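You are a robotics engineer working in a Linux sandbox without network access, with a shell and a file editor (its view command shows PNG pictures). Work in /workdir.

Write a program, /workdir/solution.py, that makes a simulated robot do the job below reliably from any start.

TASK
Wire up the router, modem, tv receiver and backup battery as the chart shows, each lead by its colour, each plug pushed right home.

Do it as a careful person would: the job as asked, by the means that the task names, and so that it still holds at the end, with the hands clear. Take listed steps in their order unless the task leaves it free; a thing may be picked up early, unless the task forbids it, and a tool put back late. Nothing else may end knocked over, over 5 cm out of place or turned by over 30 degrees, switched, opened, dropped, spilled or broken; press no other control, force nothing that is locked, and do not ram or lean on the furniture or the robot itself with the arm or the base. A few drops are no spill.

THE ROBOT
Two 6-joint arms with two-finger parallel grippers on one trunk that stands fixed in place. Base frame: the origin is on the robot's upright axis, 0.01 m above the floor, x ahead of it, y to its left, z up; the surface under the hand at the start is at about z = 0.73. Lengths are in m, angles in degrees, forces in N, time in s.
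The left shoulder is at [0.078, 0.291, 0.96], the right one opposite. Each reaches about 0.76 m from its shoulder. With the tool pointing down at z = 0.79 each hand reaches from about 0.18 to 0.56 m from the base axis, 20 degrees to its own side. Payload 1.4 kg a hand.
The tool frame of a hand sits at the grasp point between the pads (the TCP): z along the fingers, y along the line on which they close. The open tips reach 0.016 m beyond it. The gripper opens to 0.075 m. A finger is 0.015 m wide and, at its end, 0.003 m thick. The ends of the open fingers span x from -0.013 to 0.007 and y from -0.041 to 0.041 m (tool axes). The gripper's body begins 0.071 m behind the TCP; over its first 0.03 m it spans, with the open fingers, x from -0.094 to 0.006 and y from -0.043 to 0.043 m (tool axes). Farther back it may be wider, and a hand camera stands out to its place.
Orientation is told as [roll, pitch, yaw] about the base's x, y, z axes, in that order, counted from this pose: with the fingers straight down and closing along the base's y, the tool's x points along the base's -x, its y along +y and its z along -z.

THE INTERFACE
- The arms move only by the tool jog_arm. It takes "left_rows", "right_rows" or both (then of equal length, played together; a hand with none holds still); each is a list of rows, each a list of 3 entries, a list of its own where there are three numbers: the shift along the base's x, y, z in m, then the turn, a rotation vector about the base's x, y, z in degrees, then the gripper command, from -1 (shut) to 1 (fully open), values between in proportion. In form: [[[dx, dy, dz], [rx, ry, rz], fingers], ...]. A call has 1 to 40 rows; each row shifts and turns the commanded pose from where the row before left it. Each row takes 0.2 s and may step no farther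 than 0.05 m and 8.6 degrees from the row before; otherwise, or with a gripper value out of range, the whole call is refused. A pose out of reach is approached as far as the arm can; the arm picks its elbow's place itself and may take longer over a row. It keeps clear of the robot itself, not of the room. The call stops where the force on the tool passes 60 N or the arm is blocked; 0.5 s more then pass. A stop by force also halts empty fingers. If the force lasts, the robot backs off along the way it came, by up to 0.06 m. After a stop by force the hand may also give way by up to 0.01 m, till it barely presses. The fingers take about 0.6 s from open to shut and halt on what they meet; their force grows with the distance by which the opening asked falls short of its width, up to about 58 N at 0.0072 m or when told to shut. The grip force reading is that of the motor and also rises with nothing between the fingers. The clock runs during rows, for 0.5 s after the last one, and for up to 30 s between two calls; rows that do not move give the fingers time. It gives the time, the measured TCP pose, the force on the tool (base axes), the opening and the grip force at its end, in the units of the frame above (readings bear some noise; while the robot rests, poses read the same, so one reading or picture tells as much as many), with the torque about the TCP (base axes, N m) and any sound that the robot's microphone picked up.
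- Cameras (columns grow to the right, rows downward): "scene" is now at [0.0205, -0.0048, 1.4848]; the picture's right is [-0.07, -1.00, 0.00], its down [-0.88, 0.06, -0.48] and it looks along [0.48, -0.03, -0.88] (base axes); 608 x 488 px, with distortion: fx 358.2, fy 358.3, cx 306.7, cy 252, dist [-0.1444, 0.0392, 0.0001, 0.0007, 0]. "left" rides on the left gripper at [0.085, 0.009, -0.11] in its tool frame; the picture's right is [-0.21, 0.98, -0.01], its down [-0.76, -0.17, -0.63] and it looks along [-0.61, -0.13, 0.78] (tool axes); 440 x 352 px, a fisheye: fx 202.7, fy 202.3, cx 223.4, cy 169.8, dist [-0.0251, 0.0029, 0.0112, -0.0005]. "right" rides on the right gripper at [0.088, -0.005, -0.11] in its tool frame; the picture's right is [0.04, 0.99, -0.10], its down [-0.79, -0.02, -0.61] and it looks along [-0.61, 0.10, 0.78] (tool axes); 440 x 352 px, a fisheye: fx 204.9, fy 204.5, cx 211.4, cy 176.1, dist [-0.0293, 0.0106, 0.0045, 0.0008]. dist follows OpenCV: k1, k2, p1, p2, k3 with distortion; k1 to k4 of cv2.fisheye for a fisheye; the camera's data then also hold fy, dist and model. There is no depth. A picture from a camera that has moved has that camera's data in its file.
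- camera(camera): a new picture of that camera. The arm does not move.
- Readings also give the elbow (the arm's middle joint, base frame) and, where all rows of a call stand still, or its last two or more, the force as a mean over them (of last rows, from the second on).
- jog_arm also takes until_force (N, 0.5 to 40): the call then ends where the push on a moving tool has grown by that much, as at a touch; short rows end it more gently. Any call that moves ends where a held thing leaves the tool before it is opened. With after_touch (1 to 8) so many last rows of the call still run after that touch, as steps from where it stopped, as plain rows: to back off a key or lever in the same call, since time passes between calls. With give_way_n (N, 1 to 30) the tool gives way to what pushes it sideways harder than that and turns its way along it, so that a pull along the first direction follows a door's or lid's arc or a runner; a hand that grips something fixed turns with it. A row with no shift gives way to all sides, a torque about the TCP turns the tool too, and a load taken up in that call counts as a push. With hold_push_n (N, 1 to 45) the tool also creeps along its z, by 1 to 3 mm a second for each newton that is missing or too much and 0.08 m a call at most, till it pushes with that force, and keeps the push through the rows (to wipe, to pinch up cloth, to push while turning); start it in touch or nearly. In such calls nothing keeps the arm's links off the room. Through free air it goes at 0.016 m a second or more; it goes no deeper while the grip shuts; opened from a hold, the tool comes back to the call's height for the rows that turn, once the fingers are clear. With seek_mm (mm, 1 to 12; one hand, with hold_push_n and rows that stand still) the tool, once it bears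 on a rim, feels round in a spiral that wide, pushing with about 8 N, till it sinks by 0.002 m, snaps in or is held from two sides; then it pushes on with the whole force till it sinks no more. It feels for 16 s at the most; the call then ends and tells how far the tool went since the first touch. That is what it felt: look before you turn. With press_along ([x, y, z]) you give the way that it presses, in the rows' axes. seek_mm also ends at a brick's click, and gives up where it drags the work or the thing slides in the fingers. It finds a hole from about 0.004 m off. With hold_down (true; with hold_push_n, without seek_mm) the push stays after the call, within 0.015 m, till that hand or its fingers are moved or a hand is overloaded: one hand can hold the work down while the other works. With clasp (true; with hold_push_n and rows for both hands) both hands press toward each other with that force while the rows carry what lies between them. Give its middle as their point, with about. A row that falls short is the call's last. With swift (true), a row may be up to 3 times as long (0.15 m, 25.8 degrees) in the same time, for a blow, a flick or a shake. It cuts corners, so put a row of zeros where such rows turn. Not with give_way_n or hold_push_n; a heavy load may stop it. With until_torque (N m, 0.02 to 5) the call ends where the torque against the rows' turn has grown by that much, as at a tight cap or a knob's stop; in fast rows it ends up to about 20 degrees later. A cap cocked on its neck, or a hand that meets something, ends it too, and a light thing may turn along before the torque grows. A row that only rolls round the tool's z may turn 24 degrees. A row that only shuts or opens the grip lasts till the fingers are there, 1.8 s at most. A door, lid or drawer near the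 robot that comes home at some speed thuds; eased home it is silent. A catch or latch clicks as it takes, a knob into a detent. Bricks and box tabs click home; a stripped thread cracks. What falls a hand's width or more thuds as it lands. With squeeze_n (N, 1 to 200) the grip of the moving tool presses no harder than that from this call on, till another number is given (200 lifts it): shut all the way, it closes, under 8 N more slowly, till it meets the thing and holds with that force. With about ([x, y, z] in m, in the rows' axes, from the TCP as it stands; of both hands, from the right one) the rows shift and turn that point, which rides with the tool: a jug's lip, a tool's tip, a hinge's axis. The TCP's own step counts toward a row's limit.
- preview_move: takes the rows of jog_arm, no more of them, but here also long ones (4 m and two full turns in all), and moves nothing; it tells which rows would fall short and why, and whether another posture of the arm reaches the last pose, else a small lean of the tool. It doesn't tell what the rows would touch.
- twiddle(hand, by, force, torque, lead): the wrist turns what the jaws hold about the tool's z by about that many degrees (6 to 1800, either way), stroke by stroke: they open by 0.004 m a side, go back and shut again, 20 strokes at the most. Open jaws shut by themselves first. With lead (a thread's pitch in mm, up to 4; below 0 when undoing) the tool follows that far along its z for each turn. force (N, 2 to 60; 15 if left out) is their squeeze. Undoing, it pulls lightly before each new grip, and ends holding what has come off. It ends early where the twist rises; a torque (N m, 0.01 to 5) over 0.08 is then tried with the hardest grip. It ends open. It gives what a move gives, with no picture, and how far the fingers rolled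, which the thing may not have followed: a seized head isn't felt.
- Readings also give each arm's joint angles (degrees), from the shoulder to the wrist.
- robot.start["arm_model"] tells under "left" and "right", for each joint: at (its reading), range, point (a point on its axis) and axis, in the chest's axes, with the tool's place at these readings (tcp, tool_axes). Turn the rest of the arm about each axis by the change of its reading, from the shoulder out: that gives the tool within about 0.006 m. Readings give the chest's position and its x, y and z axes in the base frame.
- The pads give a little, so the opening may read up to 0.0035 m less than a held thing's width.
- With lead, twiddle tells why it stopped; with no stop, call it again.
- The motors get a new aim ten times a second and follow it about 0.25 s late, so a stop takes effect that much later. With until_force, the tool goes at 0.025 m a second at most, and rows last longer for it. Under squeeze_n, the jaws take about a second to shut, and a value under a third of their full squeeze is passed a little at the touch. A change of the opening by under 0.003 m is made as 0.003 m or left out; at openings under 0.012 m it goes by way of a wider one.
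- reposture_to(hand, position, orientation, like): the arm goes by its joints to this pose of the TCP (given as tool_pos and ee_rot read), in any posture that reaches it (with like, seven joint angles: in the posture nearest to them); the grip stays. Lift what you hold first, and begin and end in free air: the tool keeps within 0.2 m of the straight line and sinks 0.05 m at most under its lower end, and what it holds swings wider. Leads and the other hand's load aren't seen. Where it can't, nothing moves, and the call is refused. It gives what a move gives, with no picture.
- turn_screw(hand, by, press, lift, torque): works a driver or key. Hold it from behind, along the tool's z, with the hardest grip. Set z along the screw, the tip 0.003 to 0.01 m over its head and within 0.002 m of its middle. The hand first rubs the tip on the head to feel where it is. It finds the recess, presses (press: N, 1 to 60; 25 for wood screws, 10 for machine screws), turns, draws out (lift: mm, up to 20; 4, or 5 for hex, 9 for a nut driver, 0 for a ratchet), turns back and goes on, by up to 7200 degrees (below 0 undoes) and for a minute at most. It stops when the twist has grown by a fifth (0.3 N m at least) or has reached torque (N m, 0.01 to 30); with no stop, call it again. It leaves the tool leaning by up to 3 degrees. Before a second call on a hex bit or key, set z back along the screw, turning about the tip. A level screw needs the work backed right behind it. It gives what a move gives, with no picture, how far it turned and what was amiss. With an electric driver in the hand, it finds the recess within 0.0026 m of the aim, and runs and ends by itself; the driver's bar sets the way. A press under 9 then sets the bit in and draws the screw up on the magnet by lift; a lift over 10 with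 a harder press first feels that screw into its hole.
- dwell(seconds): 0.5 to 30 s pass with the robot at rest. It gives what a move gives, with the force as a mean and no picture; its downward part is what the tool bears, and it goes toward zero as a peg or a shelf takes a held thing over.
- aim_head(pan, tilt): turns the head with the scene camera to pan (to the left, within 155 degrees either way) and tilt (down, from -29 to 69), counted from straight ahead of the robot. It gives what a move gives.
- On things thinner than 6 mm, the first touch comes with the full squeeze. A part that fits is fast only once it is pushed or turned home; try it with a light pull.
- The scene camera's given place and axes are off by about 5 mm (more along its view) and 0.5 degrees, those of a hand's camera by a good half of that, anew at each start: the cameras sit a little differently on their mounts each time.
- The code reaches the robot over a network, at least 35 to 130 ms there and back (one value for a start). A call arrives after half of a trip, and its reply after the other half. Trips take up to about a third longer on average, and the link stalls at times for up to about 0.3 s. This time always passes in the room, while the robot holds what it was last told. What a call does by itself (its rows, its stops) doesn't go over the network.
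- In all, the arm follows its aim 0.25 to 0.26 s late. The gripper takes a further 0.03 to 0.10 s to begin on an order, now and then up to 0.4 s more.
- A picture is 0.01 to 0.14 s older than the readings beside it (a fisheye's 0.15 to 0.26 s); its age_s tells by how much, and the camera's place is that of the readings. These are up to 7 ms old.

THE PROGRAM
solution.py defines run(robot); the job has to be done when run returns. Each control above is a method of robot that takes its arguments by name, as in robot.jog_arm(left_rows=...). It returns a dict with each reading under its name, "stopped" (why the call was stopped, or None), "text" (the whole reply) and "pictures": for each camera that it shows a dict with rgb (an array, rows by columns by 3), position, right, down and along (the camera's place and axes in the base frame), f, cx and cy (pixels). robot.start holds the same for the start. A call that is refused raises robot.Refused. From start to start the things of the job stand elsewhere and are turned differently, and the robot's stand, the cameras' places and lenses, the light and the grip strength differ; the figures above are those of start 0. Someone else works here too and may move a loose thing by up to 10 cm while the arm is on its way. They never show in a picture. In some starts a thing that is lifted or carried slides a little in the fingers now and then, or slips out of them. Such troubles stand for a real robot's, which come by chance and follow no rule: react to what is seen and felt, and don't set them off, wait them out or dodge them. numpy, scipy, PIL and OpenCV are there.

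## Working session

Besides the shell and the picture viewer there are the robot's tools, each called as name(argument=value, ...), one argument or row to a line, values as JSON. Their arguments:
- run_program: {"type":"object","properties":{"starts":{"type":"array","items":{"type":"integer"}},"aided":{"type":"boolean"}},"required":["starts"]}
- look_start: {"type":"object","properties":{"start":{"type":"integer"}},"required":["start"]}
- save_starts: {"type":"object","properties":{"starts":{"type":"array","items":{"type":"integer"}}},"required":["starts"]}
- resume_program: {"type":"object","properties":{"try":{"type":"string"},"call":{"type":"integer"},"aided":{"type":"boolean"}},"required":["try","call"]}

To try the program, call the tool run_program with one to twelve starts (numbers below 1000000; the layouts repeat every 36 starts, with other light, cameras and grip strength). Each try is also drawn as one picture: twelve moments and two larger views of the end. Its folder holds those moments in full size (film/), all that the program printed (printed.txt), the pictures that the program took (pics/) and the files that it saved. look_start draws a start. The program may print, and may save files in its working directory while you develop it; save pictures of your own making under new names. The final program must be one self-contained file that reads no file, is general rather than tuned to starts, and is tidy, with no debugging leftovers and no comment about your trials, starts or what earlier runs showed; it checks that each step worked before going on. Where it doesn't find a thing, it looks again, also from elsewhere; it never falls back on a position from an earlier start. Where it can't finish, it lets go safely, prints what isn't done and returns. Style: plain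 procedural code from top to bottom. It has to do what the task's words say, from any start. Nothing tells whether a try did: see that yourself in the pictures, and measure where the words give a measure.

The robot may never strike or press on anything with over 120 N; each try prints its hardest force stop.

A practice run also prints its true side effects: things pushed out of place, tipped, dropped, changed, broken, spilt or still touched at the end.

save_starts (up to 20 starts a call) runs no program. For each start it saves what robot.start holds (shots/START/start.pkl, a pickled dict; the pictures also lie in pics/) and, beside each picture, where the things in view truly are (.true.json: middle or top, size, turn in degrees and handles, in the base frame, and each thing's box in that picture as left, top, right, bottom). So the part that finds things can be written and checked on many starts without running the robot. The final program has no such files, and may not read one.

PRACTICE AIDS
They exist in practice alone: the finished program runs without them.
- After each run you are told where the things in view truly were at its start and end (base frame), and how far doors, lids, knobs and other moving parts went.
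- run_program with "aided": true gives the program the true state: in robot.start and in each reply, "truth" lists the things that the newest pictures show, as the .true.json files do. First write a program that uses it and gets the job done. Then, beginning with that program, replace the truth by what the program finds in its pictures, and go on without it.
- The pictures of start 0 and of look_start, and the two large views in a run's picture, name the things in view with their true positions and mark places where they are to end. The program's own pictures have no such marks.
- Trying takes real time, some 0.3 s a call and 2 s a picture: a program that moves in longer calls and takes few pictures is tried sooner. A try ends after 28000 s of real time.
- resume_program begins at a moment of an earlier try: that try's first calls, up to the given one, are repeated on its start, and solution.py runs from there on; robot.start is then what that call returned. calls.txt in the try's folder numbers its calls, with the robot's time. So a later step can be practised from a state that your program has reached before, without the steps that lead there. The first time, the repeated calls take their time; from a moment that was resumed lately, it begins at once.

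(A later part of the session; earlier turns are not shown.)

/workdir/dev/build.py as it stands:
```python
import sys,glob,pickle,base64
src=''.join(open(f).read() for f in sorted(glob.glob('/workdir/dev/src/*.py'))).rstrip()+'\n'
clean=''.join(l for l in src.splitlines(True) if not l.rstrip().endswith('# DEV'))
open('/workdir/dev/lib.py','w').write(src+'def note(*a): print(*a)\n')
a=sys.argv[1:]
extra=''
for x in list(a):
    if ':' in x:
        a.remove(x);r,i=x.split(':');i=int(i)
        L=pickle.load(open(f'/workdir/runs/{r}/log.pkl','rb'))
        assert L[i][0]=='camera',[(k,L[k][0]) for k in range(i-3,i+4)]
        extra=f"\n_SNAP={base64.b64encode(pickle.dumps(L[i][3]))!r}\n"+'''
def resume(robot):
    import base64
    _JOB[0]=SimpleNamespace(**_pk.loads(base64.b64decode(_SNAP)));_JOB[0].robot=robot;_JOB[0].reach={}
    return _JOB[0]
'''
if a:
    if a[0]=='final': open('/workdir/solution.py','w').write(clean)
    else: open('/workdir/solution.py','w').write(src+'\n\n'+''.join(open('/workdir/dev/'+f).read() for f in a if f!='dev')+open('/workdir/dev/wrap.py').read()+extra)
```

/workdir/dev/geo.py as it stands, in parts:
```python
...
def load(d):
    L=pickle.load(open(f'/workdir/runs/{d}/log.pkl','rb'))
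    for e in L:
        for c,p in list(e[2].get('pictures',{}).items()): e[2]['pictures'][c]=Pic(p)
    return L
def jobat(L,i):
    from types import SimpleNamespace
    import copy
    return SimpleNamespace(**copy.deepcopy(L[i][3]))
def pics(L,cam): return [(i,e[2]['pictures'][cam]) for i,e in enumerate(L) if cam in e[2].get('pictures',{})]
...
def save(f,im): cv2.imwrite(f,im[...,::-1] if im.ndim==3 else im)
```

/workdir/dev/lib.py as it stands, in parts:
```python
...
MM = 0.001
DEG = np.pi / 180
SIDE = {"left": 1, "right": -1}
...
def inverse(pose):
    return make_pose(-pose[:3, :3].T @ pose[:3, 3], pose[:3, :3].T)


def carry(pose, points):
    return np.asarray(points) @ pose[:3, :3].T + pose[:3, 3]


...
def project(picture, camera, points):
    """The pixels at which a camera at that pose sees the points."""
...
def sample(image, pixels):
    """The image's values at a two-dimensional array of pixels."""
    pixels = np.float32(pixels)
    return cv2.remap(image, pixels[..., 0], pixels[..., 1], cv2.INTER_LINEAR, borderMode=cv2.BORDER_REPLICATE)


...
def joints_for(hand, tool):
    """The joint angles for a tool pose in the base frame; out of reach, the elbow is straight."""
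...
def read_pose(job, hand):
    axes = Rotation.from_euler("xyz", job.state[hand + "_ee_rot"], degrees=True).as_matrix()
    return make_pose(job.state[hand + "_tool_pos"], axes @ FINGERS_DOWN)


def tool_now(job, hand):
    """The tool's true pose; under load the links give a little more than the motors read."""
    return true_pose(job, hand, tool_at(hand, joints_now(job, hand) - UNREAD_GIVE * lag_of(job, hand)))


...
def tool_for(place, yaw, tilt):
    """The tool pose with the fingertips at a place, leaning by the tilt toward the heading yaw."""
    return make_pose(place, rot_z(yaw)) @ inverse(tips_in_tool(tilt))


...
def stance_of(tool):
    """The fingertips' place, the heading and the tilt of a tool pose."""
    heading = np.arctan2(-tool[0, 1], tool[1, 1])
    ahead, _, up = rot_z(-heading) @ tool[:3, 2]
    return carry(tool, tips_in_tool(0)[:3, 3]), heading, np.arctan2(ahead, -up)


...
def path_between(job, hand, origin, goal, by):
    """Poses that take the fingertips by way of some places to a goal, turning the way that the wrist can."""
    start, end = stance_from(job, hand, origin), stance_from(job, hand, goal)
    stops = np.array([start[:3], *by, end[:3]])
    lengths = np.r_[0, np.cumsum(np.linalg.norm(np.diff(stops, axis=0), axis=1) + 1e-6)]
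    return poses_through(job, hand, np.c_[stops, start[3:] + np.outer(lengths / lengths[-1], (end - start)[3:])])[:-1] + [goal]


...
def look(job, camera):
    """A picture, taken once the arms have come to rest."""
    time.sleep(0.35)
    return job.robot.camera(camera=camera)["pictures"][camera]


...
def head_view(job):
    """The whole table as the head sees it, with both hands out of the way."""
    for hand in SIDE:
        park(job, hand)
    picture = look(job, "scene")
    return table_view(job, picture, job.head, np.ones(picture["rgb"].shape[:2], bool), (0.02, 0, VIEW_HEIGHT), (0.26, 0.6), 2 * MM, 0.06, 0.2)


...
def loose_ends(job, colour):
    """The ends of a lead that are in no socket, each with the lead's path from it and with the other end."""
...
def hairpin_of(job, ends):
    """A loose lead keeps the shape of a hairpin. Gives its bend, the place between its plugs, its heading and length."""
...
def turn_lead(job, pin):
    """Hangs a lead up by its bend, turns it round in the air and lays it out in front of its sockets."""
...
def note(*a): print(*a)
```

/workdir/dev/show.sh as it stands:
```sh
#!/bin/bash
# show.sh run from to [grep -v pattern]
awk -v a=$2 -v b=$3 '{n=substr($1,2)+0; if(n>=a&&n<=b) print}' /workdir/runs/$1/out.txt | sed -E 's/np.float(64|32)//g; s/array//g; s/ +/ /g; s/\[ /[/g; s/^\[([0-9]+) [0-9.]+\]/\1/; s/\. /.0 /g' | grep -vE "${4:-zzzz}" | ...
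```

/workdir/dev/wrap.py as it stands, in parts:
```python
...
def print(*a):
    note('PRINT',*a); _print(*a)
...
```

```bash
cd /workdir/dev; cat > sm.sh <<'EOF'
#!/bin/bash
for r in "$@"; do echo "== $r"; grep -E '\] +(NEXT|TURN|out at|lay at|IN|AGAIN|STOPPED|heard [^s]|Trace|HAUL)' /workdir/runs/$r/out.txt | sed -E 's/np.float(64|32)//g; s/array//g; s/ +/ /g; s/\[ /[/g; s/^\[([0-9]+) [0-9.]+\]/\1/; s/\.([] ])/\1/g; s/([0-9]{2})\.[0-9]+/\1/g; s/(BACKUP |TV )//; s/ IN True.*/ IN/; s/network/net/; s/STOPPED.*out of reach.*/OOR/; s/STOPPED.*blocked.*/BLK/; s/NEXT //; s/ to (BATT|ROUT|RECE|MODE)[A-Z]+ / >\1./; s/ cost/ c/; s/ at / /' | cut -c1-${W:-90} | awk '/>|TURN|HAUL/{printf "\n%s",$0;next}{$1="";printf ";%s",$0}END{print ""}'; done
EOF
./sm.sh 025_start{42,43}; cat heads.py all.py hv.py geo.py
```

```text
== 025_start42

32 TURN green [-156 70] 128 L 188 ('left', -3, 15, 36); out [-104 -65] 42 c 1.0
46 green round [-112 -64] 52 0.81 L 81 >ROUT.POWER 1; IN
74 green round [-106 -152] -11 0.83 L 75 >BATT.9 V 0; IN
106 TURN red [-74 250] 176 L 254 ('left', -3, 33, 107)
111 TURN red [-74 250] 177 L 255 ('left', -3, 15, 135); out [-105 144] 68 c 1.7
124 red flat [-116 158] 58 0.84 L 111 >RECE.POWER 2; IN
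151 red round [-158 138] 74 0.83 L 23 >RECE.POWER 0; IN
176 TURN yellow [-49 -344] -172 L 281 ('right', -3, 42, 72)
189 TURN yellow [-53 -346] -171 L 283 ('right', -3, 42, 88)
203 TURN yellow [-55 -346] -171 L 282 ('right', -3, 33, 115)
215 TURN yellow [-59 -347] -174 L 283 ('right', -3, 42, 63)
231 TURN yellow [-60 -347] -174 L 280 ('right', -3, 33, 91)
247 TURN yellow [-62 -348] -173 L 281 ('right', -3, 33, 122); out [-101 -149] -58 c 2.3
261 TURN blue [-141 413] 146 L 180 ('left', 0, 15, 22); out [-103 128] 34 c 1.1
278 blue net [-126 108] 36 0.84 L 27 >ROUT.LAN 1; IN
300 blue net [-116 94] 213 0.8 L 74 >RECE.LAN 0; lay [-101 225] from 213 to 80 c 0.9
315 blue net [-110 216] 82 0.79 L 74 >RECE.LAN 1; lay [-78 325] from 82 to 20 c 2.0
327 blue net [-46 338] 22 0.81 L 52 >RECE.LAN 2; lay [-78 325] from 24 to 20 c 2.0
340 blue net [-82 320] 29 0.81 L 71 >RECE.LAN 3; lay [-101 150] from 15 to -70 c 2.4
353 blue net [-112 188] 38 0.71 L 77 >RECE.LAN 4; lay [-101 225] from 36 to 50 c 1.8
368 blue net [-96 202] 56 0.73 L 79 >RECE.LAN 5; lay [-101 350] from 58 to 100 c 3.2
380 TURN black [60 -434] 175 L 171 ('right', -3, 42, 62)
395 TURN black [55 -434] 178 L 173 ('right', -3, 42, 67)
415 TURN black [50 -435] 177 L 175 ('right', -3, 42, 70)
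== 025_start43

34 TURN green [-66 107] 101 L 184 ('right', 0, 15, 25); out [-100 -0.84] -32 c 1.2; OOR
48 green round [-76 12] 126 0.69 L 88 >ROUT.POWER 1; lay [-78 100] from 126 to 50 c 0.8
61 green round [-80 58] -88 0.8 L 79 >BATT.9 V 2; lay [-147 75] from -88 to -110 c 1.6
74 green round [-140 82] -108 0.76 L 83 >BATT.9 V 3; IN
103 green round [-28 42] 16 0.8 L 79 >ROUT.POWER 0; IN
131 TURN yellow [-141 -262] 163 L 272 ('right', -3, 15, 23); out [-106 -168] 70 c 1.9; OOR
146 yellow net [-152 -142] 113 0.78 L 127 >MODE.LAN 1; lay [-101 -125] from 113 to 80 c 0.9
159 yellow net [-102 -126] 88 0.77 L 124 >MODE.LAN 2; IN
184 yellow net [-168 -146] 146 0.72 L 62 >ROUT.WAN 0; lay [-101 -150] from 146 to 60 c 0.9
196 yellow net [-100 -136] 113 0.77 L 60 >ROUT.WAN 1; lay [-101 -175] from 115 to 60 c 1.0
208 yellow net [-94 -144] 110 0.76 L 64 >ROUT.WAN 2; IN
234 TURN red [-147 262] -153 L 281 ('left', -3, 33, 15); out [-112 185] -69 c 1.8; heard thud; heard thud, thud
248 TURN red [13 -170] 180 L 170 None
249 TURN red [-245 -600] 0 L 170 None
250 TURN red [-245 -600] 0 L 170 None
251 TURN red [-245 -600] 0 L 170 None
252 TURN red [-245 -600] 0 L 170 None
253 TURN blue [-144 417] 127 L 185 ('left', -3, 15, 10); out [-104 192] 49 c 1.4
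268 blue net [-172 236] 81 0.67 L 82 >ROUT.LAN 1; lay [-124 175] from 81 to 60 c 0.6
281 blue net [-102 202] 54 0.81 L 82 >ROUT.LAN 2; IN
305 blue net [-194 252] 79 0.83 L 76 >RECE.LAN 0; IN
325 TURN black [-138 -441] 157 L 171 ('right', -3, 15, 17); out [-100 -315] -45 c 2.4
338 black round [-80 -322] -54 0.8 L 81 >BATT.12 V 1; IN
365 black round [-112 -314] -52 0.84 L 74 >MODE.POWER 0; IN
from lib import *
from geo import *
import sys
r=sys.argv[1];a,b=int(sys.argv[2]),int(sys.argv[3]);y0,y1=(float(sys.argv[4]),float(sys.argv[5])) if len(sys.argv)>5 else (-.6,.6)
L=load(r);ims=[];last=-9
for i,pic in pics(L,'scene'):
    if not a<=i<=b or L[i][3] is None or 'head' not in L[i][3]: continue
    pass
    last=i;job=jobat(L,i);c=.002
    g=np.stack(np.meshgrid(np.arange(.18,-.30,-c),np.arange(y1,y0,-c),[.006],indexing='ij'),-1)[:,:,0]
    im=sample(pic['rgb'],project(pic,job.head,g));im=np.uint8(np.clip(im*(150/np.median(im)),0,255));cv2.putText(im,str(i),(3,14),0,.5,(255,0,255));ims.append(np.pad(im,((1,1),(1,1),(0,0))))
n=max(1,1850//ims[0].shape[1]);n=min(n,len(ims));ims+=[ims[0]*0]*(-len(ims)%n)
save('/tmp/m.png',np.vstack([np.hstack(ims[i:i+n]) for i in range(0,len(ims),n)]))
from geo import *
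import sys
r=sys.argv[1];a,b=int(sys.argv[2]),int(sys.argv[3]);cams=sys.argv[4:] or ['scene','left','right']
L=load(r);ims=[]
for i,e in enumerate(L):
    if a<=i<=b and e[0]=='camera':
        for c,p in e[2]['pictures'].items():
            if c in cams:
                im=cv2.resize(p['rgb'],(440,352),interpolation=cv2.INTER_AREA);cv2.putText(im,str(i),(3,14),0,.5,(255,0,255));ims.append(im)
ims+=[ims[0]*0]*(-len(ims)%4)
save('/tmp/m.png',np.vstack([np.hstack(ims[i:i+4]) for i in range(0,len(ims),4)]))
from lib import *
from geo import *
import sys,re
def spot_of(r,i):
    for l in open(f'/workdir/runs/{r}/out.txt'):
        if l.startswith(f'[{i} ') and ' see ' in l:
            return np.r_[np.array(re.findall(r'\[([^\]]*)\]',l)[1].split(),float)*MM,.006]
def view_of(L,r,i):
    job=jobat(L,i);h,pic=next(iter(L[i][2]['pictures'].items()))
    cam=tool_now(job,h)@job.mount[h];p=spot_of(r,i)
    return job,h,pic,cam,p,table_view(job,pic,cam,clear_of_hand(job,h,pic,1),p,(.08,.08),.00075,.14,.42)
if __name__=='__main__':
    ims=[]
    for a in sys.argv[1:]:
        if '_' in a: r=a;L=load(r);continue
        i=int(a);job,h,pic,cam,p,v=view_of(L,r,i)
        c=project(pic,cam,p);n=len(v.rgb)
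        raw=cv2.warpAffine(pic['rgb'],np.array([[-1.5,0,n/2+1.5*c[0]],[0,-1.5,n/2+1.5*c[1]]]),(n,n),flags=cv2.INTER_CUBIC)
        cv2.putText(raw,a,(3,14),0,.5,(255,0,255))
        m=np.dstack([v.clutter,np.max([x for k,x in v.maps.items() if k!='black'],0),np.maximum(v.maps['black'],0.25*~v.bare)])
        ims.append(np.vstack([raw,np.uint8(np.clip(v.rgb*140,0,255))[::-1,::-1],np.uint8(m*255)[::-1,::-1]]))
    n=min(8,len(ims));ims+=[ims[0]*0]*(-len(ims)%n)
    save('/tmp/m.png',np.vstack([np.hstack(ims[i:i+n]) for i in range(0,len(ims),n)]))
import numpy as np, cv2, pickle, json
from scipy.spatial.transform import Rotation as Rot
np.set_printoptions(precision=4,suppress=True,linewidth=200)
class Pic(dict):
    def __missing__(s,k):
        if k!='rgb': raise KeyError(k)
        return cv2.imdecode(s['png'],1)
def load(d):
    L=pickle.load(open(f'/workdir/runs/{d}/log.pkl','rb'))
    for e in L:
        for c,p in list(e[2].get('pictures',{}).items()): e[2]['pictures'][c]=Pic(p)
    return L
def jobat(L,i):
    from types import SimpleNamespace
    import copy
    return SimpleNamespace(**copy.deepcopy(L[i][3]))
def pics(L,cam): return [(i,e[2]['pictures'][cam]) for i,e in enumerate(L) if cam in e[2].get('pictures',{})]
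def campose(p): return np.array([p['right'],p['down'],p['along']]).T,np.array(p['position'])
def lens(p,X):
    x,y,z=X[...,0],X[...,1],X[...,2];k=p['dist']
    if p['model']=='fisheye':
        r=np.hypot(x,y)+1e-12;t=np.arctan2(r,z);t2=t*t
        s=t*(1+t2*(k[0]+t2*(k[1]+t2*(k[2]+t2*k[3]))))/r
        u,v=x*s,y*s
    else:
        x=x/z;y=y/z;r2=x*x+y*y;s=1+r2*(k[0]+r2*(k[1]+r2*k[4]))
        u=x*s+2*k[2]*x*y+k[3]*(r2+2*x*x);v=y*s+k[2]*(r2+2*y*y)+2*k[3]*x*y
    return np.stack([p['f']*u+p['cx'],p['fy']*v+p['cy']],-1)
def proj(p,P,pose=None):
    R,t=pose or campose(p); return lens(p,(np.asarray(P)-t)@R)
def ortho(p,o,du,dv,w,h,pose=None):
    P=np.array(o)+np.arange(w)[None,:,None]*np.array(du)+np.arange(h)[:,None,None]*np.array(dv)
    uv=proj(p,P,pose).astype(np.float32)
    return cv2.remap(p['rgb'],uv[...,0],uv[...,1],cv2.INTER_CUBIC)
def save(f,im): cv2.imwrite(f,im[...,::-1] if im.ndim==3 else im)
```

```bash
cd /workdir/dev; export OMP_NUM_THREADS=1; python3 heads.py 025_start36 30 470
```

```text
(no output)
```

View /tmp/m.png

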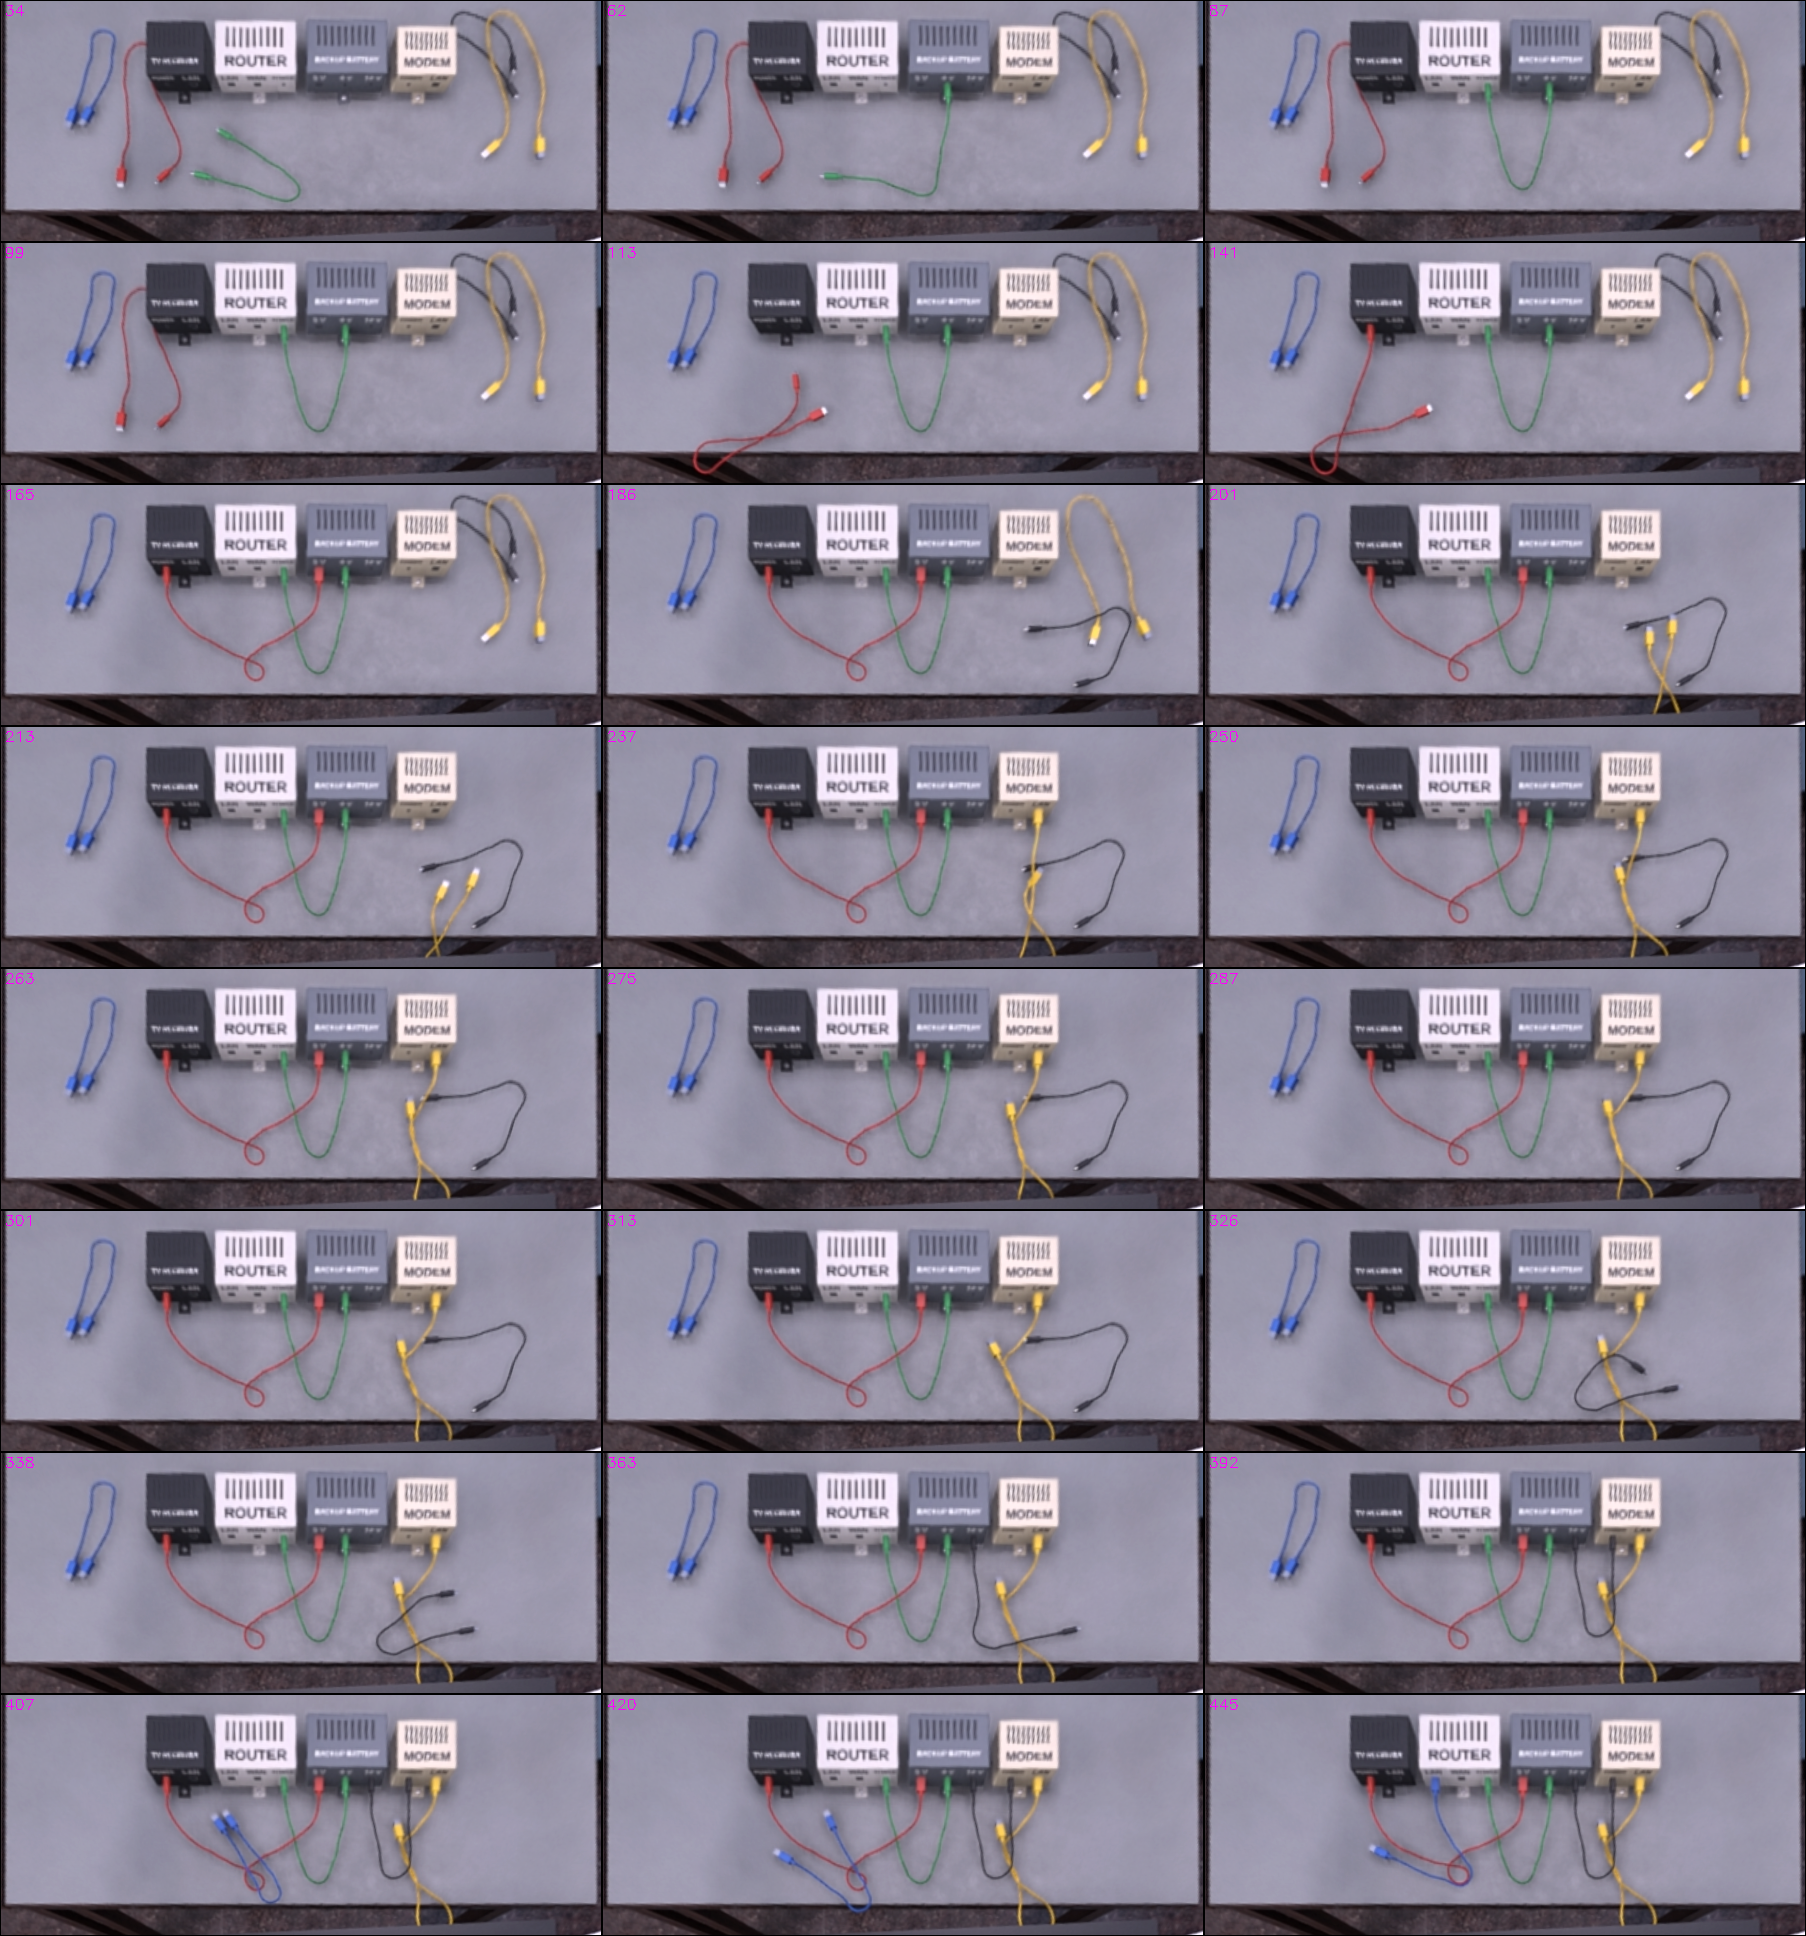

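```bash
cd /workdir/dev; export OMP_NUM_THREADS=1; cat > hs.py <<'EOF'
from lib import *
from geo import *
import sys
ims=[]
for a in sys.argv[1:]:
    if '_' in a: r=a;L=load(r);continue
    lo,hi=(a.split('-')*2)[:2]
    for i,pic in pics(L,'scene'):
        if not int(lo)<=i<=int(hi) or L[i][3] is None or 'head' not in L[i][3]: continue
        job=jobat(L,i);c=.0026
        g=np.stack(np.meshgrid(np.arange(.2,-.32,-c),np.arange(.6,-.6,-c),[.006],indexing='ij'),-1)[:,:,0]
        im=sample(pic['rgb'],project(pic,job.head,g));im=np.uint8(np.clip(im*(150/np.median(im)),0,255));cv2.putText(im,r[9:]+':'+str(i),(3,14),0,.5,(255,0,255));ims.append(np.pad(im,((1,1),(1,1),(0,0))))
n=min(4,len(ims));ims+=[ims[0]*0]*(-len(ims)%n)
save('/tmp/m.png',np.vstack([np.hstack(ims[i:i+n]) for i in range(0,len(ims),n)]))
EOF
python3 hs.py 025_start37 80-410 025_start43 34-248
```

```text
(no output)
```

View /tmp/m.png

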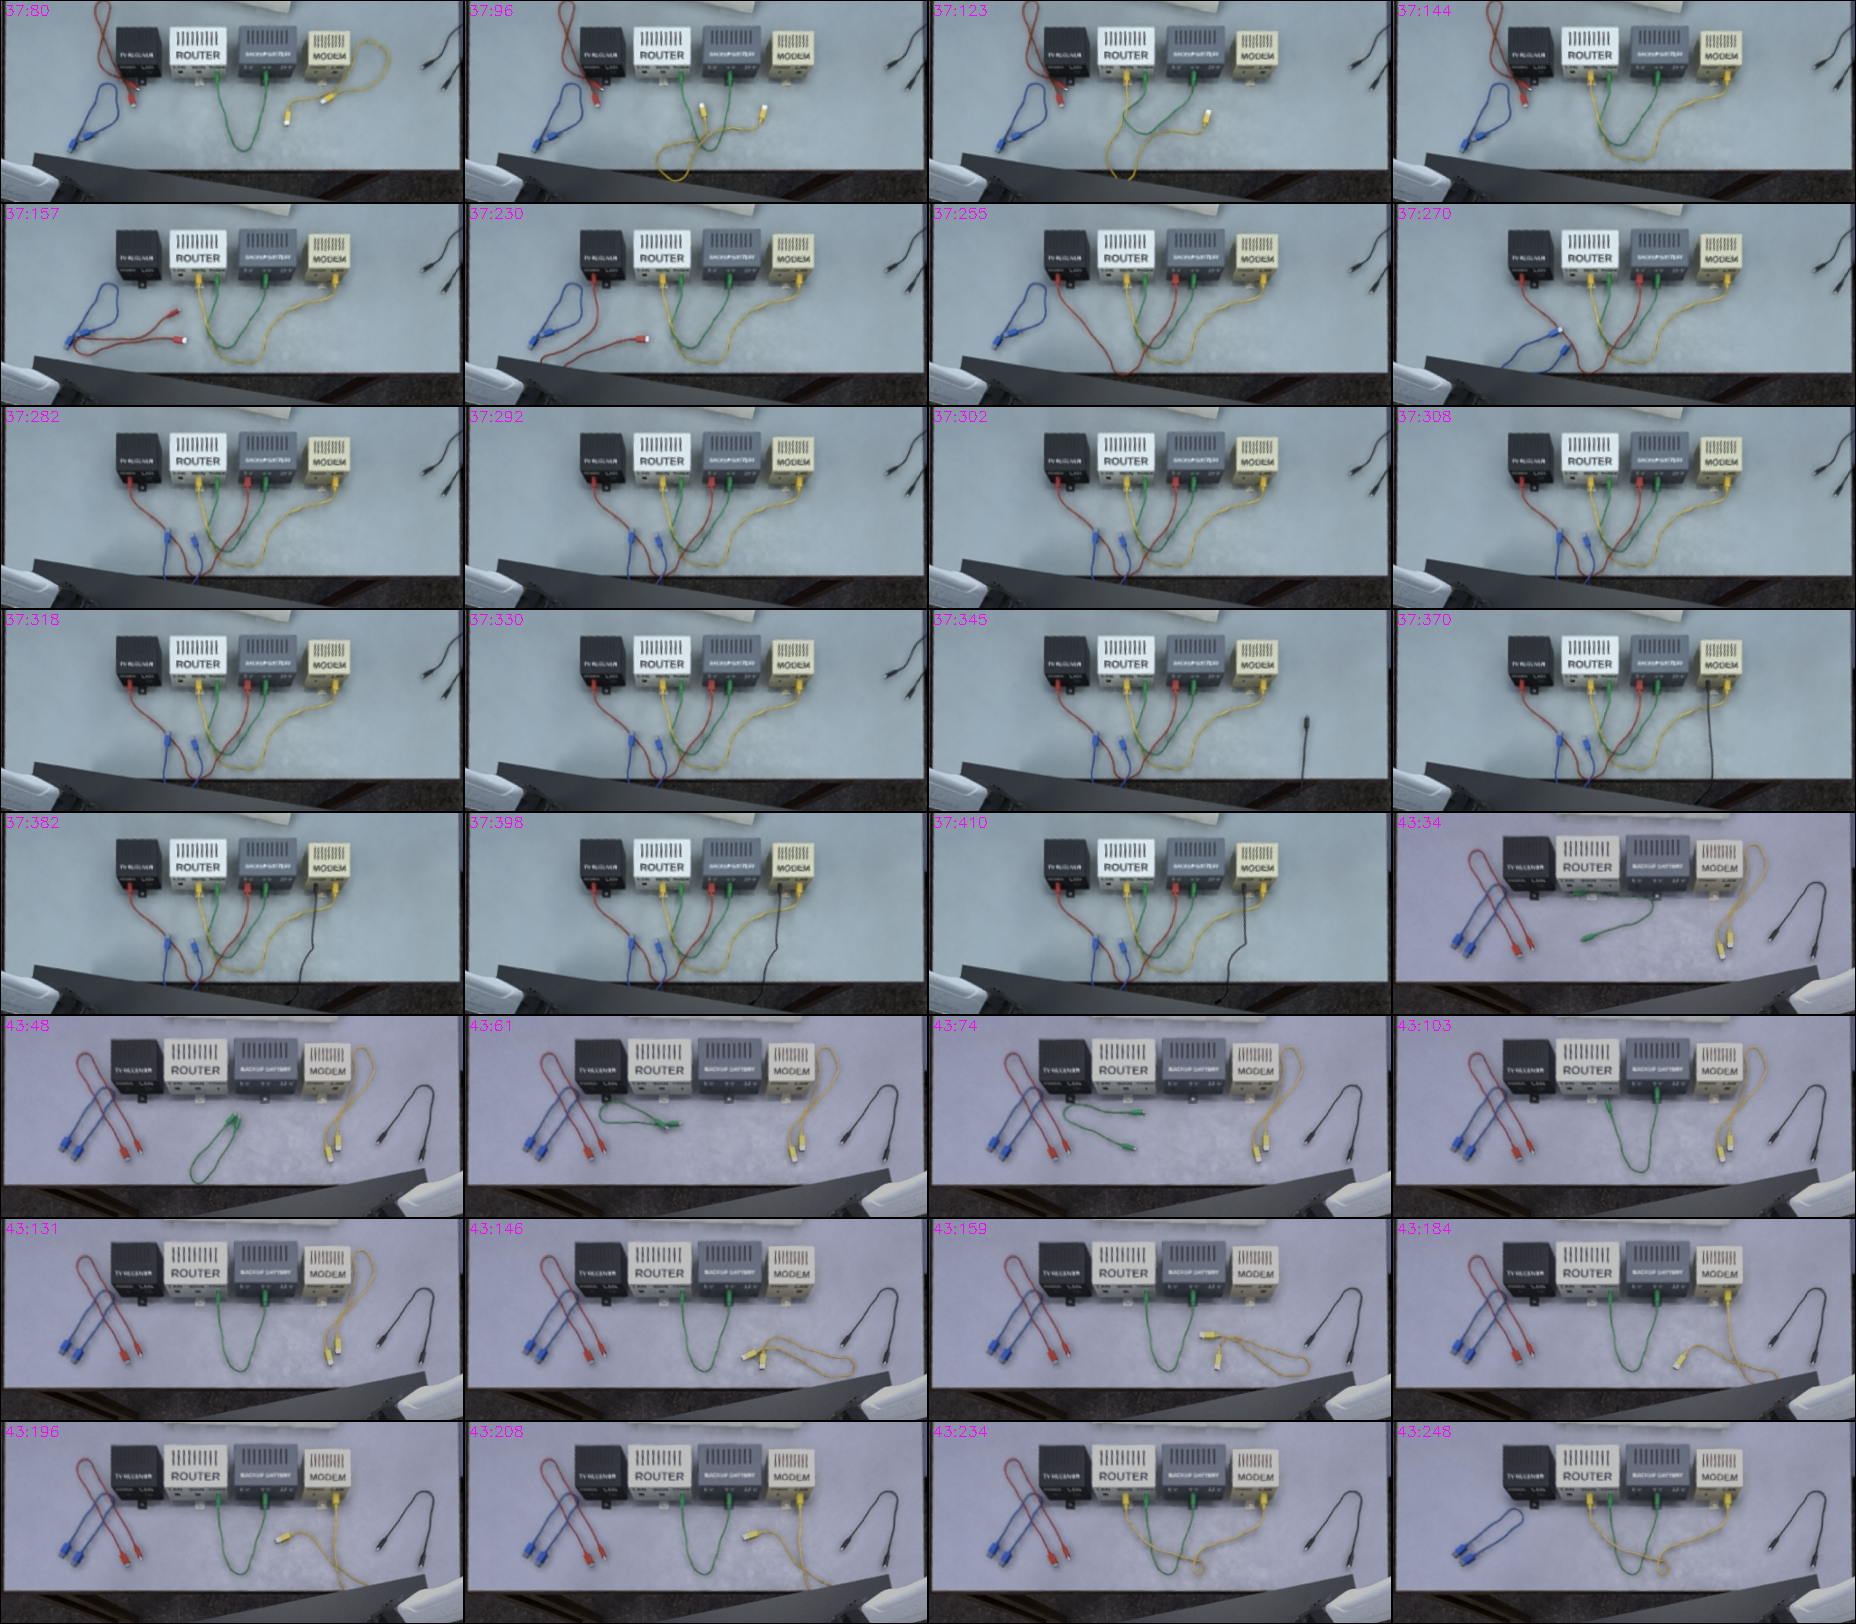

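```bash
cd /workdir/dev; export OMP_NUM_THREADS=1; cat > st.py <<'EOF'
from lib import *
from geo import *
import sys
for r in sys.argv[1:]:
    L=load(r);last=-5
    for i,e in enumerate(L):
        k=[k for k in e[2] if 'reach' in k]
        if k or e[2].get('stopped'):
            if i-last>1:
                h=[x for x in SIDE if x+'_rows' in e[1]];h=h[0] if h else e[1]['hand']
                print(r[9:],i,h,len(e[1].get(h+'_rows',[])),'/'.join(e[4].split('/')[-5:-2]),(str(e[2][k[0]]) if k else e[2]['stopped'])[:170],np.round(joints_for(h,read_pose(SimpleNamespace(state=e[2]),h))/DEG),e[2][h+'_tool_pos'])
            last=i
EOF
python3 st.py 025_start{36,37,42,43}; W=140 ./show.sh 025_start43 234 248; python3 - <<'EOF'
from geo import *
L=load('025_start43')
for i in range(240,248):
    e=L[i];print(i,e[0],len(e[1].get('left_rows',[])),e[2].get('left_grip_width'),e[2].get('left_tool_pos'),e[2].get('heard'),e[2].get('clock'),[(t['centre']) for t in e[2].get('truth',[]) if 'red' in t['name']])
L=load('025_start36')
for i in range(192,200):
    e=L[i];print(i,e[0],len(e[1].get('right_rows',[])),e[2].get('right_grip_width'),e[2].get('right_tool_pos'),e[2].get('heard'),e[2].get('clock'),[(t['centre']) for t in e[2].get('truth',[]) if 'yellow' in t['name']])
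EOF
```

```text
36 180 right 30 wire_up/turn_lead/move row 28 (row 28: the arm would meet the robot's body; short by 0.014 m and 1.0 degrees) [-22.  -4.  71. -96. -15. -29.] [0.2715, -0.4087, 0.7944]
36 182 right 2 turn_lead/let_go/move row 1 (row 1: the arm would meet the robot's body; short by 0.016 m and 0.0 degrees) [-22.  -5.  71. -95. -15. -29.] [0.2692, -0.4076, 0.794]
36 381 right 3 start_plug/push/ease stopped in row 3 (right hand): the arm was blocked; the commanded pose is now the measured one [  13.   26.   43. -106.   -9.  -15.] [0.4433, -0.2275, 0.7724]
36 386 right 8 plug_in/push_home/press stopped in row 1 (right hand): the arm was blocked; the commanded pose is now the measured one [  13.   27.   41. -103.   -8.  -15.] [0.4463, -0.2275, 0.7729]
37 177 left 6 plug_in/back_off/press stopped in row 1 (left hand): the arm was blocked; the commanded pose is now the measured one [  -4.   24.   50. -102.    7.    8.] [0.3861, 0.2931, 0.7513]
37 219 left 4 start_plug/push/ease stopped in row 4 (left hand): the arm was blocked; the commanded pose is now the measured one [ -4.  26.  45. -99.   9.   8.] [0.4059, 0.2955, 0.7527]
37 221 left 1 start_plug/push/ease stopped in row 1 (left hand): the arm was blocked; the commanded pose is now the measured one [ -2.  26.  45. -98.   5.   6.] [0.4058, 0.2973, 0.7545]
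37 283 left 26 look_closer/travel/move row 25 (row 25: the arm would meet the robot's body; short by 0.011 m and 0.0 degrees) [-48.  15.  38. -60.  32.  70.] [0.2976, 0.1148, 0.8158]
37 285 left 13 touch_down/settle/ease row 1 (row 1: the arm would meet the robot's body; short by 0.005 m and 0.0 degrees) [-48.  15.  38. -60.  32.  70.] [0.2977, 0.1149, 0.8159]
37 293 left 26 look_closer/travel/move row 25 (row 25: the arm would meet the robot's body; short by 0.012 m and 0.0 degrees) [-48.  16.  38. -60.  32.  70.] [0.2958, 0.1156, 0.8152]
37 295 left 12 touch_down/settle/ease row 1 (row 1: the arm would meet the robot's body; short by 0.004 m and 0.0 degrees) [-48.  16.  38. -60.  32.  70.] [0.2959, 0.1157, 0.8146]
37 304 right 2 look_closer/travel/move row 1 (row 1: the arm would meet the robot's body; short by 0.017 m and 0.0 degrees) [ 77.  55. -32. -36. -31. -72.] [0.2294, 0.1979, 0.8311]
37 309 left 24 look_closer/travel/move row 23 (row 23: the arm would meet the robot's body; short by 0.015 m and 0.0 degrees) [-32.  -1.  59. -82.  19.  30.] [0.2955, 0.1893, 0.8151]
37 311 left 13 touch_down/settle/ease row 1 (row 1: the arm would meet the robot's body; short by 0.005 m and 0.0 degrees) [-32.  -1.  59. -82.  19.  30.] [0.2958, 0.1891, 0.8152]
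37 340 right 22 wire_up/turn_lead/move row 18 (row 18: the arm would meet the robot's body; short by 0.005 m and 0.0 degrees) [-14.  -1.  66. -98.   1.   4.] [0.3167, -0.363, 0.8009]
37 383 left 39 look_closer/travel/move row 38 (row 38: the arm would meet the robot's body; short by 0.014 m and 0.0 degrees) [-67.  52. -21. -48.  26.  46.] [0.2987, -0.1543, 0.816]
37 385 left 12 touch_down/settle/ease row 1 (row 1: the arm would meet the robot's body; short by 0.004 m and 1.0 degrees) [-67.  52. -21. -48.  26.  46.] [0.2987, -0.1542, 0.8161]
43 43 right 22 wire_up/turn_lead/move row 22 (row 22: the arm would meet the robot's body; short by 0.012 m and 0.0 degrees) [ 59.  47.  -5. -49. -13. -74.] [0.2905, 0.0889, 0.7769]
43 141 right 30 wire_up/turn_lead/move row 29 (row 29: the arm would meet the robot's body; short by 0.005 m and 0.0 degrees) [ -35.    7.   59.  -66.  -14. -101.] [0.2368, -0.4189, 0.7755]
234 TURN red [-147.0 262.] -153 L 281 ('left', -3, 33, 15)
236 see lead [92.7 403.7] 137 score 0.77 crowd 0.27
239 down: floor -3.6 miss [-6.32 0.98 0.05] F[1.7 -0.2 -4.5] w18.4 T[0.439, 0.392, 0.742] 48.0 90
240 shut: width 2.5 ahead 8.8 z -3.4 F[2.1 0.2 -4.6] w1.6 T[0.439, 0.391, 0.742] 48.0 90
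241 out at [-112.7 185.51] -69 cost 1.8
245 heard thud
246 heard thud, thud
248 TURN red [13.0 -170.] 180 L 170 None
240 jog_arm 2 0.0016 [0.6429, 0.3265, 0.7578] None 458.8 [[0.53, 0.273, 0.739], [0.378, 0.204, 0.742], [0.388, 0.248, 0.741]]
241 jog_arm 4 0.0016 [0.6381, 0.3265, 0.7709] None 460.3 [[0.526, 0.272, 0.741], [0.375, 0.203, 0.742], [0.384, 0.246, 0.741]]
242 jog_arm 39 0.0016 [0.3959, 0.146, 1.1116] None 468.7 [[0.393, 0.136, 0.964], [0.393, 0.126, 0.791], [0.386, 0.12, 0.829]]
243 jog_arm 30 0.0016 [0.3531, 0.4003, 0.7619] None 475.3 [[0.303, 0.351, 0.734], [0.393, 0.264, 0.742], [0.305, 0.225, 0.747]]
244 jog_arm 1 0.0176 [0.351, 0.4008, 0.7602] None 476.2 [[0.31, 0.381, 0.691], [0.378, 0.24, 0.742], [0.277, 0.384, 0.505]]
245 jog_arm 3 0.0176 [0.3465, 0.3986, 0.8367] thud 477.4 [[0.263, 0.398, 0.011], [0.17, 0.471, 0.077], [0.234, 0.226, 0.002]]
246 jog_arm 11 0.0176 [0.1792, 0.5968, 0.9465] thud, thud 480.2 [[0.248, 0.449, -0.001], [0.188, 0.676, 0.002], [0.203, 0.22, 0.001]]
247 reposture_to 0 0.0176 [0.1794, 0.5967, 0.9465] None 481.0 [[0.248, 0.449, -0.001], [0.188, 0.676, 0.002], [0.203, 0.22, 0.001]]
192 jog_arm 2 0.0171 [0.5844, -0.3581, 0.7485] None 348.9 [[0.505, -0.418, 0.734], [0.353, -0.496, 0.736], [0.346, -0.398, 0.736]]
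193 jog_arm 2 0.002 [0.5864, -0.3603, 0.7487] None 350.0 [[0.506, -0.419, 0.734], [0.353, -0.496, 0.736], [0.347, -0.399, 0.736]]
194 jog_arm 3 0.002 [0.581, -0.3584, 0.7601] None 351.2 [[0.503, -0.419, 0.736], [0.353, -0.496, 0.736], [0.343, -0.399, 0.736]]
195 jog_arm 35 0.0018 [0.3631, -0.2244, 1.1249] None 358.8 [[0.361, -0.201, 0.98], [0.344, -0.143, 0.781], [0.366, -0.188, 0.881]]
196 jog_arm 30 0.0017 [0.2936, -0.446, 0.7523] None 365.4 [[0.266, -0.362, 0.733], [0.365, -0.349, 0.738], [0.348, -0.29, 0.736]]
197 jog_arm 1 0.0176 [0.2922, -0.4462, 0.7514] None 366.4 [[0.264, -0.368, 0.734], [0.365, -0.348, 0.738], [0.348, -0.29, 0.736]]
198 jog_arm 3 0.0176 [0.2877, -0.4432, 0.8279] None 367.7 [[0.212, -0.344, 0.704], [0.362, -0.349, 0.737], [0.342, -0.302, 0.737]]
199 jog_arm 13 0.0176 [0.1781, -0.5925, 0.9396] None 370.9 [[0.212, -0.339, 0.702], [0.362, -0.349, 0.737], [0.341, -0.303, 0.738]]
```

```bash
cd /workdir/dev; cat > x8.py <<'EOF'
_move=move
def move(job,hand,*poses,stride=0.035):
    if stride!=0.022: return _move(job,hand,*poses,stride=stride)
    o='right' if hand=='left' else 'left';s=SIDE[hand]
    _move(job,o,*path_between(job,o,tool_now(job,o),tool_for([-0.05,-0.05*s,0.1],85*s*DEG,25*DEG),()))
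    for part in [[]]+np.array_split(np.array(poses),5):
        if len(part): _move(job,hand,*part,stride=stride)
        look(job,'scene');look(job,o)
        note(stance_of(tool_now(job,hand)),[(carry(inverse(job.row),t['centre'])/MM).round() for t in job.state['truth'] if 'red' in t['name']])
def finish(job):
    job.state=job.robot.dwell(seconds=0.5)
    job.scene=head_view(job)
    turn_lead(job,hairpin_of(job,loose_ends(job,'red')))
EOF
python3 build.py dev x8.py 025_start43:234; grep -n . ../runs/025_start43/calls.txt | sed -n '233,236p' | cut -c1-100
```

```text
233:233 444.2 s reposture_to
234:234 444.6 s camera
235:235 452.6 s jog_arm
236:236 453.1 s camera
```

resume_program(
  try="025_start43",
  call=234,
  aided=true,
)

```text
start 43: the program ran to its end; ended at 500 s after 34 calls; force stops 0; side effects: none; picture: runs/026_start43/film.png
truly, at the start (base frame, m): blue lead middle [0.502, 0.304, 0.741]; blue network plug middle [0.411, 0.365, 0.742], turned 47.0 degrees; blue network plug middle [0.439, 0.392, 0.742], turned 48.0 degrees; red lead middle [0.538, 0.272, 0.739]; red round plug middle [0.394, 0.209, 0.742], turned 104.0 degrees; red flat plug middle [0.384, 0.247, 0.741], turned 105.0 degrees; green lead middle [0.432, -0.048, 0.739]; green round plug middle [0.378, 0.059, 0.742], turned 11.0 degrees; green round plug middle [0.495, 0.059, 0.742], turned -4.0 degrees; black lead middle [0.338, -0.523, 0.738]; black round plug middle [0.223, -0.51, 0.742], turned 64.0 degrees; black round plug middle [0.287, -0.415, 0.742], turned 42.0 degrees; yellow lead middle [0.419, -0.362, 0.738]; yellow network plug middle [0.3, -0.3, 0.742], turned 80.0 degrees; yellow network plug middle [0.275, -0.271, 0.742],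 turned 93.0 degrees
truly, at the end (base frame, m): blue lead middle [0.476, 0.285, 0.738]; blue network plug middle [0.404, 0.37, 0.742], turned 30.0 degrees; blue network plug middle [0.439, 0.384, 0.742], turned 34.0 degrees; red lead middle [0.372, 0.288, 0.738]; red round plug middle [0.417, 0.149, 0.742], turned -158.0 degrees; red flat plug middle [0.406, 0.129, 0.741], turned -167.0 degrees; green lead middle [0.358, -0.053, 0.748]; green round plug middle [0.472, -0.022, 0.765], turned -102.0 degrees; green round plug middle [0.448, -0.138, 0.764], turned -102.0 degrees; black round plug middle [0.287, -0.415, 0.742], turned 42.0 degrees; yellow lead middle [0.344, -0.119, 0.749]; yellow network plug middle [0.414, -0.312, 0.765], turned -100.0 degrees; yellow network plug middle [0.484, 0.027, 0.764], turned -101.0 degrees; wiring chart middle [0.76, -0.169, 0.878], turned -104.0 degrees
```

```bash
cd /workdir/dev; export OMP_NUM_THREADS=1; W=200 ./show.sh 026_start43 0 100; python3 - <<'EOF'
from geo import *
L=load('026_start43')
a=[cv2.resize(p['rgb'][60:412,0:330],(300,320)) for i,p in pics(L,'scene')[1:]]
b=[cv2.resize(p['rgb'][::-1,::-1][::-1,::-1][0:240,110:335],(300,320)) for i,p in pics(L,'right')]
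save('/tmp/m.png',np.vstack([np.hstack(a),np.hstack(b)]))
EOF
```

```text
2 TURN red [-147.0 262.] -153 L 281 ('left', -3, 33, 27)
4 see lead [91.7 364.6] -145 score 0.87 crowd 0.17
7 down: floor -4.1 miss [-7.05 2.28 -0.03] F[3.3 1.0 -4.2] w18.4 T[0.439, 0.392, 0.742] 48.0 90
11 down: floor -4.7 miss [-4.45 1.22 -0.03] F[3.1 0.9 -4.3] w18.4 T[0.439, 0.392, 0.742] 48.0 90
12 shut: width 2.7 ahead 7.8 z -4.4 F[3.2 0.9 -4.3] w1.8 T[0.439, 0.391, 0.742] 48.0 90
13 out at [-115.96 190.77] -68 cost 1.8
17 (([-0.11, 0.19, 0.36]), (1.6708760089828296), (0.08648267972959642)) [([-121., 172., 242.]), ([-123., 136., 135.]), ([-113., 193., 45.])]
20 (([-0.14, 0.28, 0.33]), (2.0020916240588518), (0.15547069520182766)) [([-147., 246., 214.]), ([-145., 230., 102.]), ([-144., 258., 28.])]
23 (([-0.17, 0.34, 0.26]), (2.0992263877962767), (0.3157345700177896)) [([-185., 288., 158.]), ([-154., 293., 31.]), ([-165., 256., 15.])]
26 (([-0.18, 0.38, 0.18]), (2.0980843208979447), (0.4213610045746241)) [([-225., 305., 106.]), ([-184., 274., 17.]), ([-163., 255., 9.])]
29 (([-0.18, 0.4 , 0.1 ]), (2.098223889026131), (0.4803450289866895)) [([-221., 319., 45.]), ([-161., 244., 10.]), ([-136., 221., 12.])]
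32 (([-0.19, 0.42, 0.0 ]), (2.0900879069169056), (0.558136944520307)) [([-174., 309., 7.]), ([-101., 179., 10.]), ([-110., 161., 9.])]Traceback (most recent call last):
  File "<stdin>", line 5, in <module>
    return _nx.concatenate(arrs, 0, dtype=dtype, casting=casting)
           ~~~~~~~~~~~~~~~^^^^^^^^^^^^^^^^^^^^^^^^^^^^^^^^^^^^^^^
ValueError: all the input array dimensions except for the concatenation axis must match exactly, but along dimension 1, the array at index 0 has size 2100 and the array at index 1 has size 1800
```

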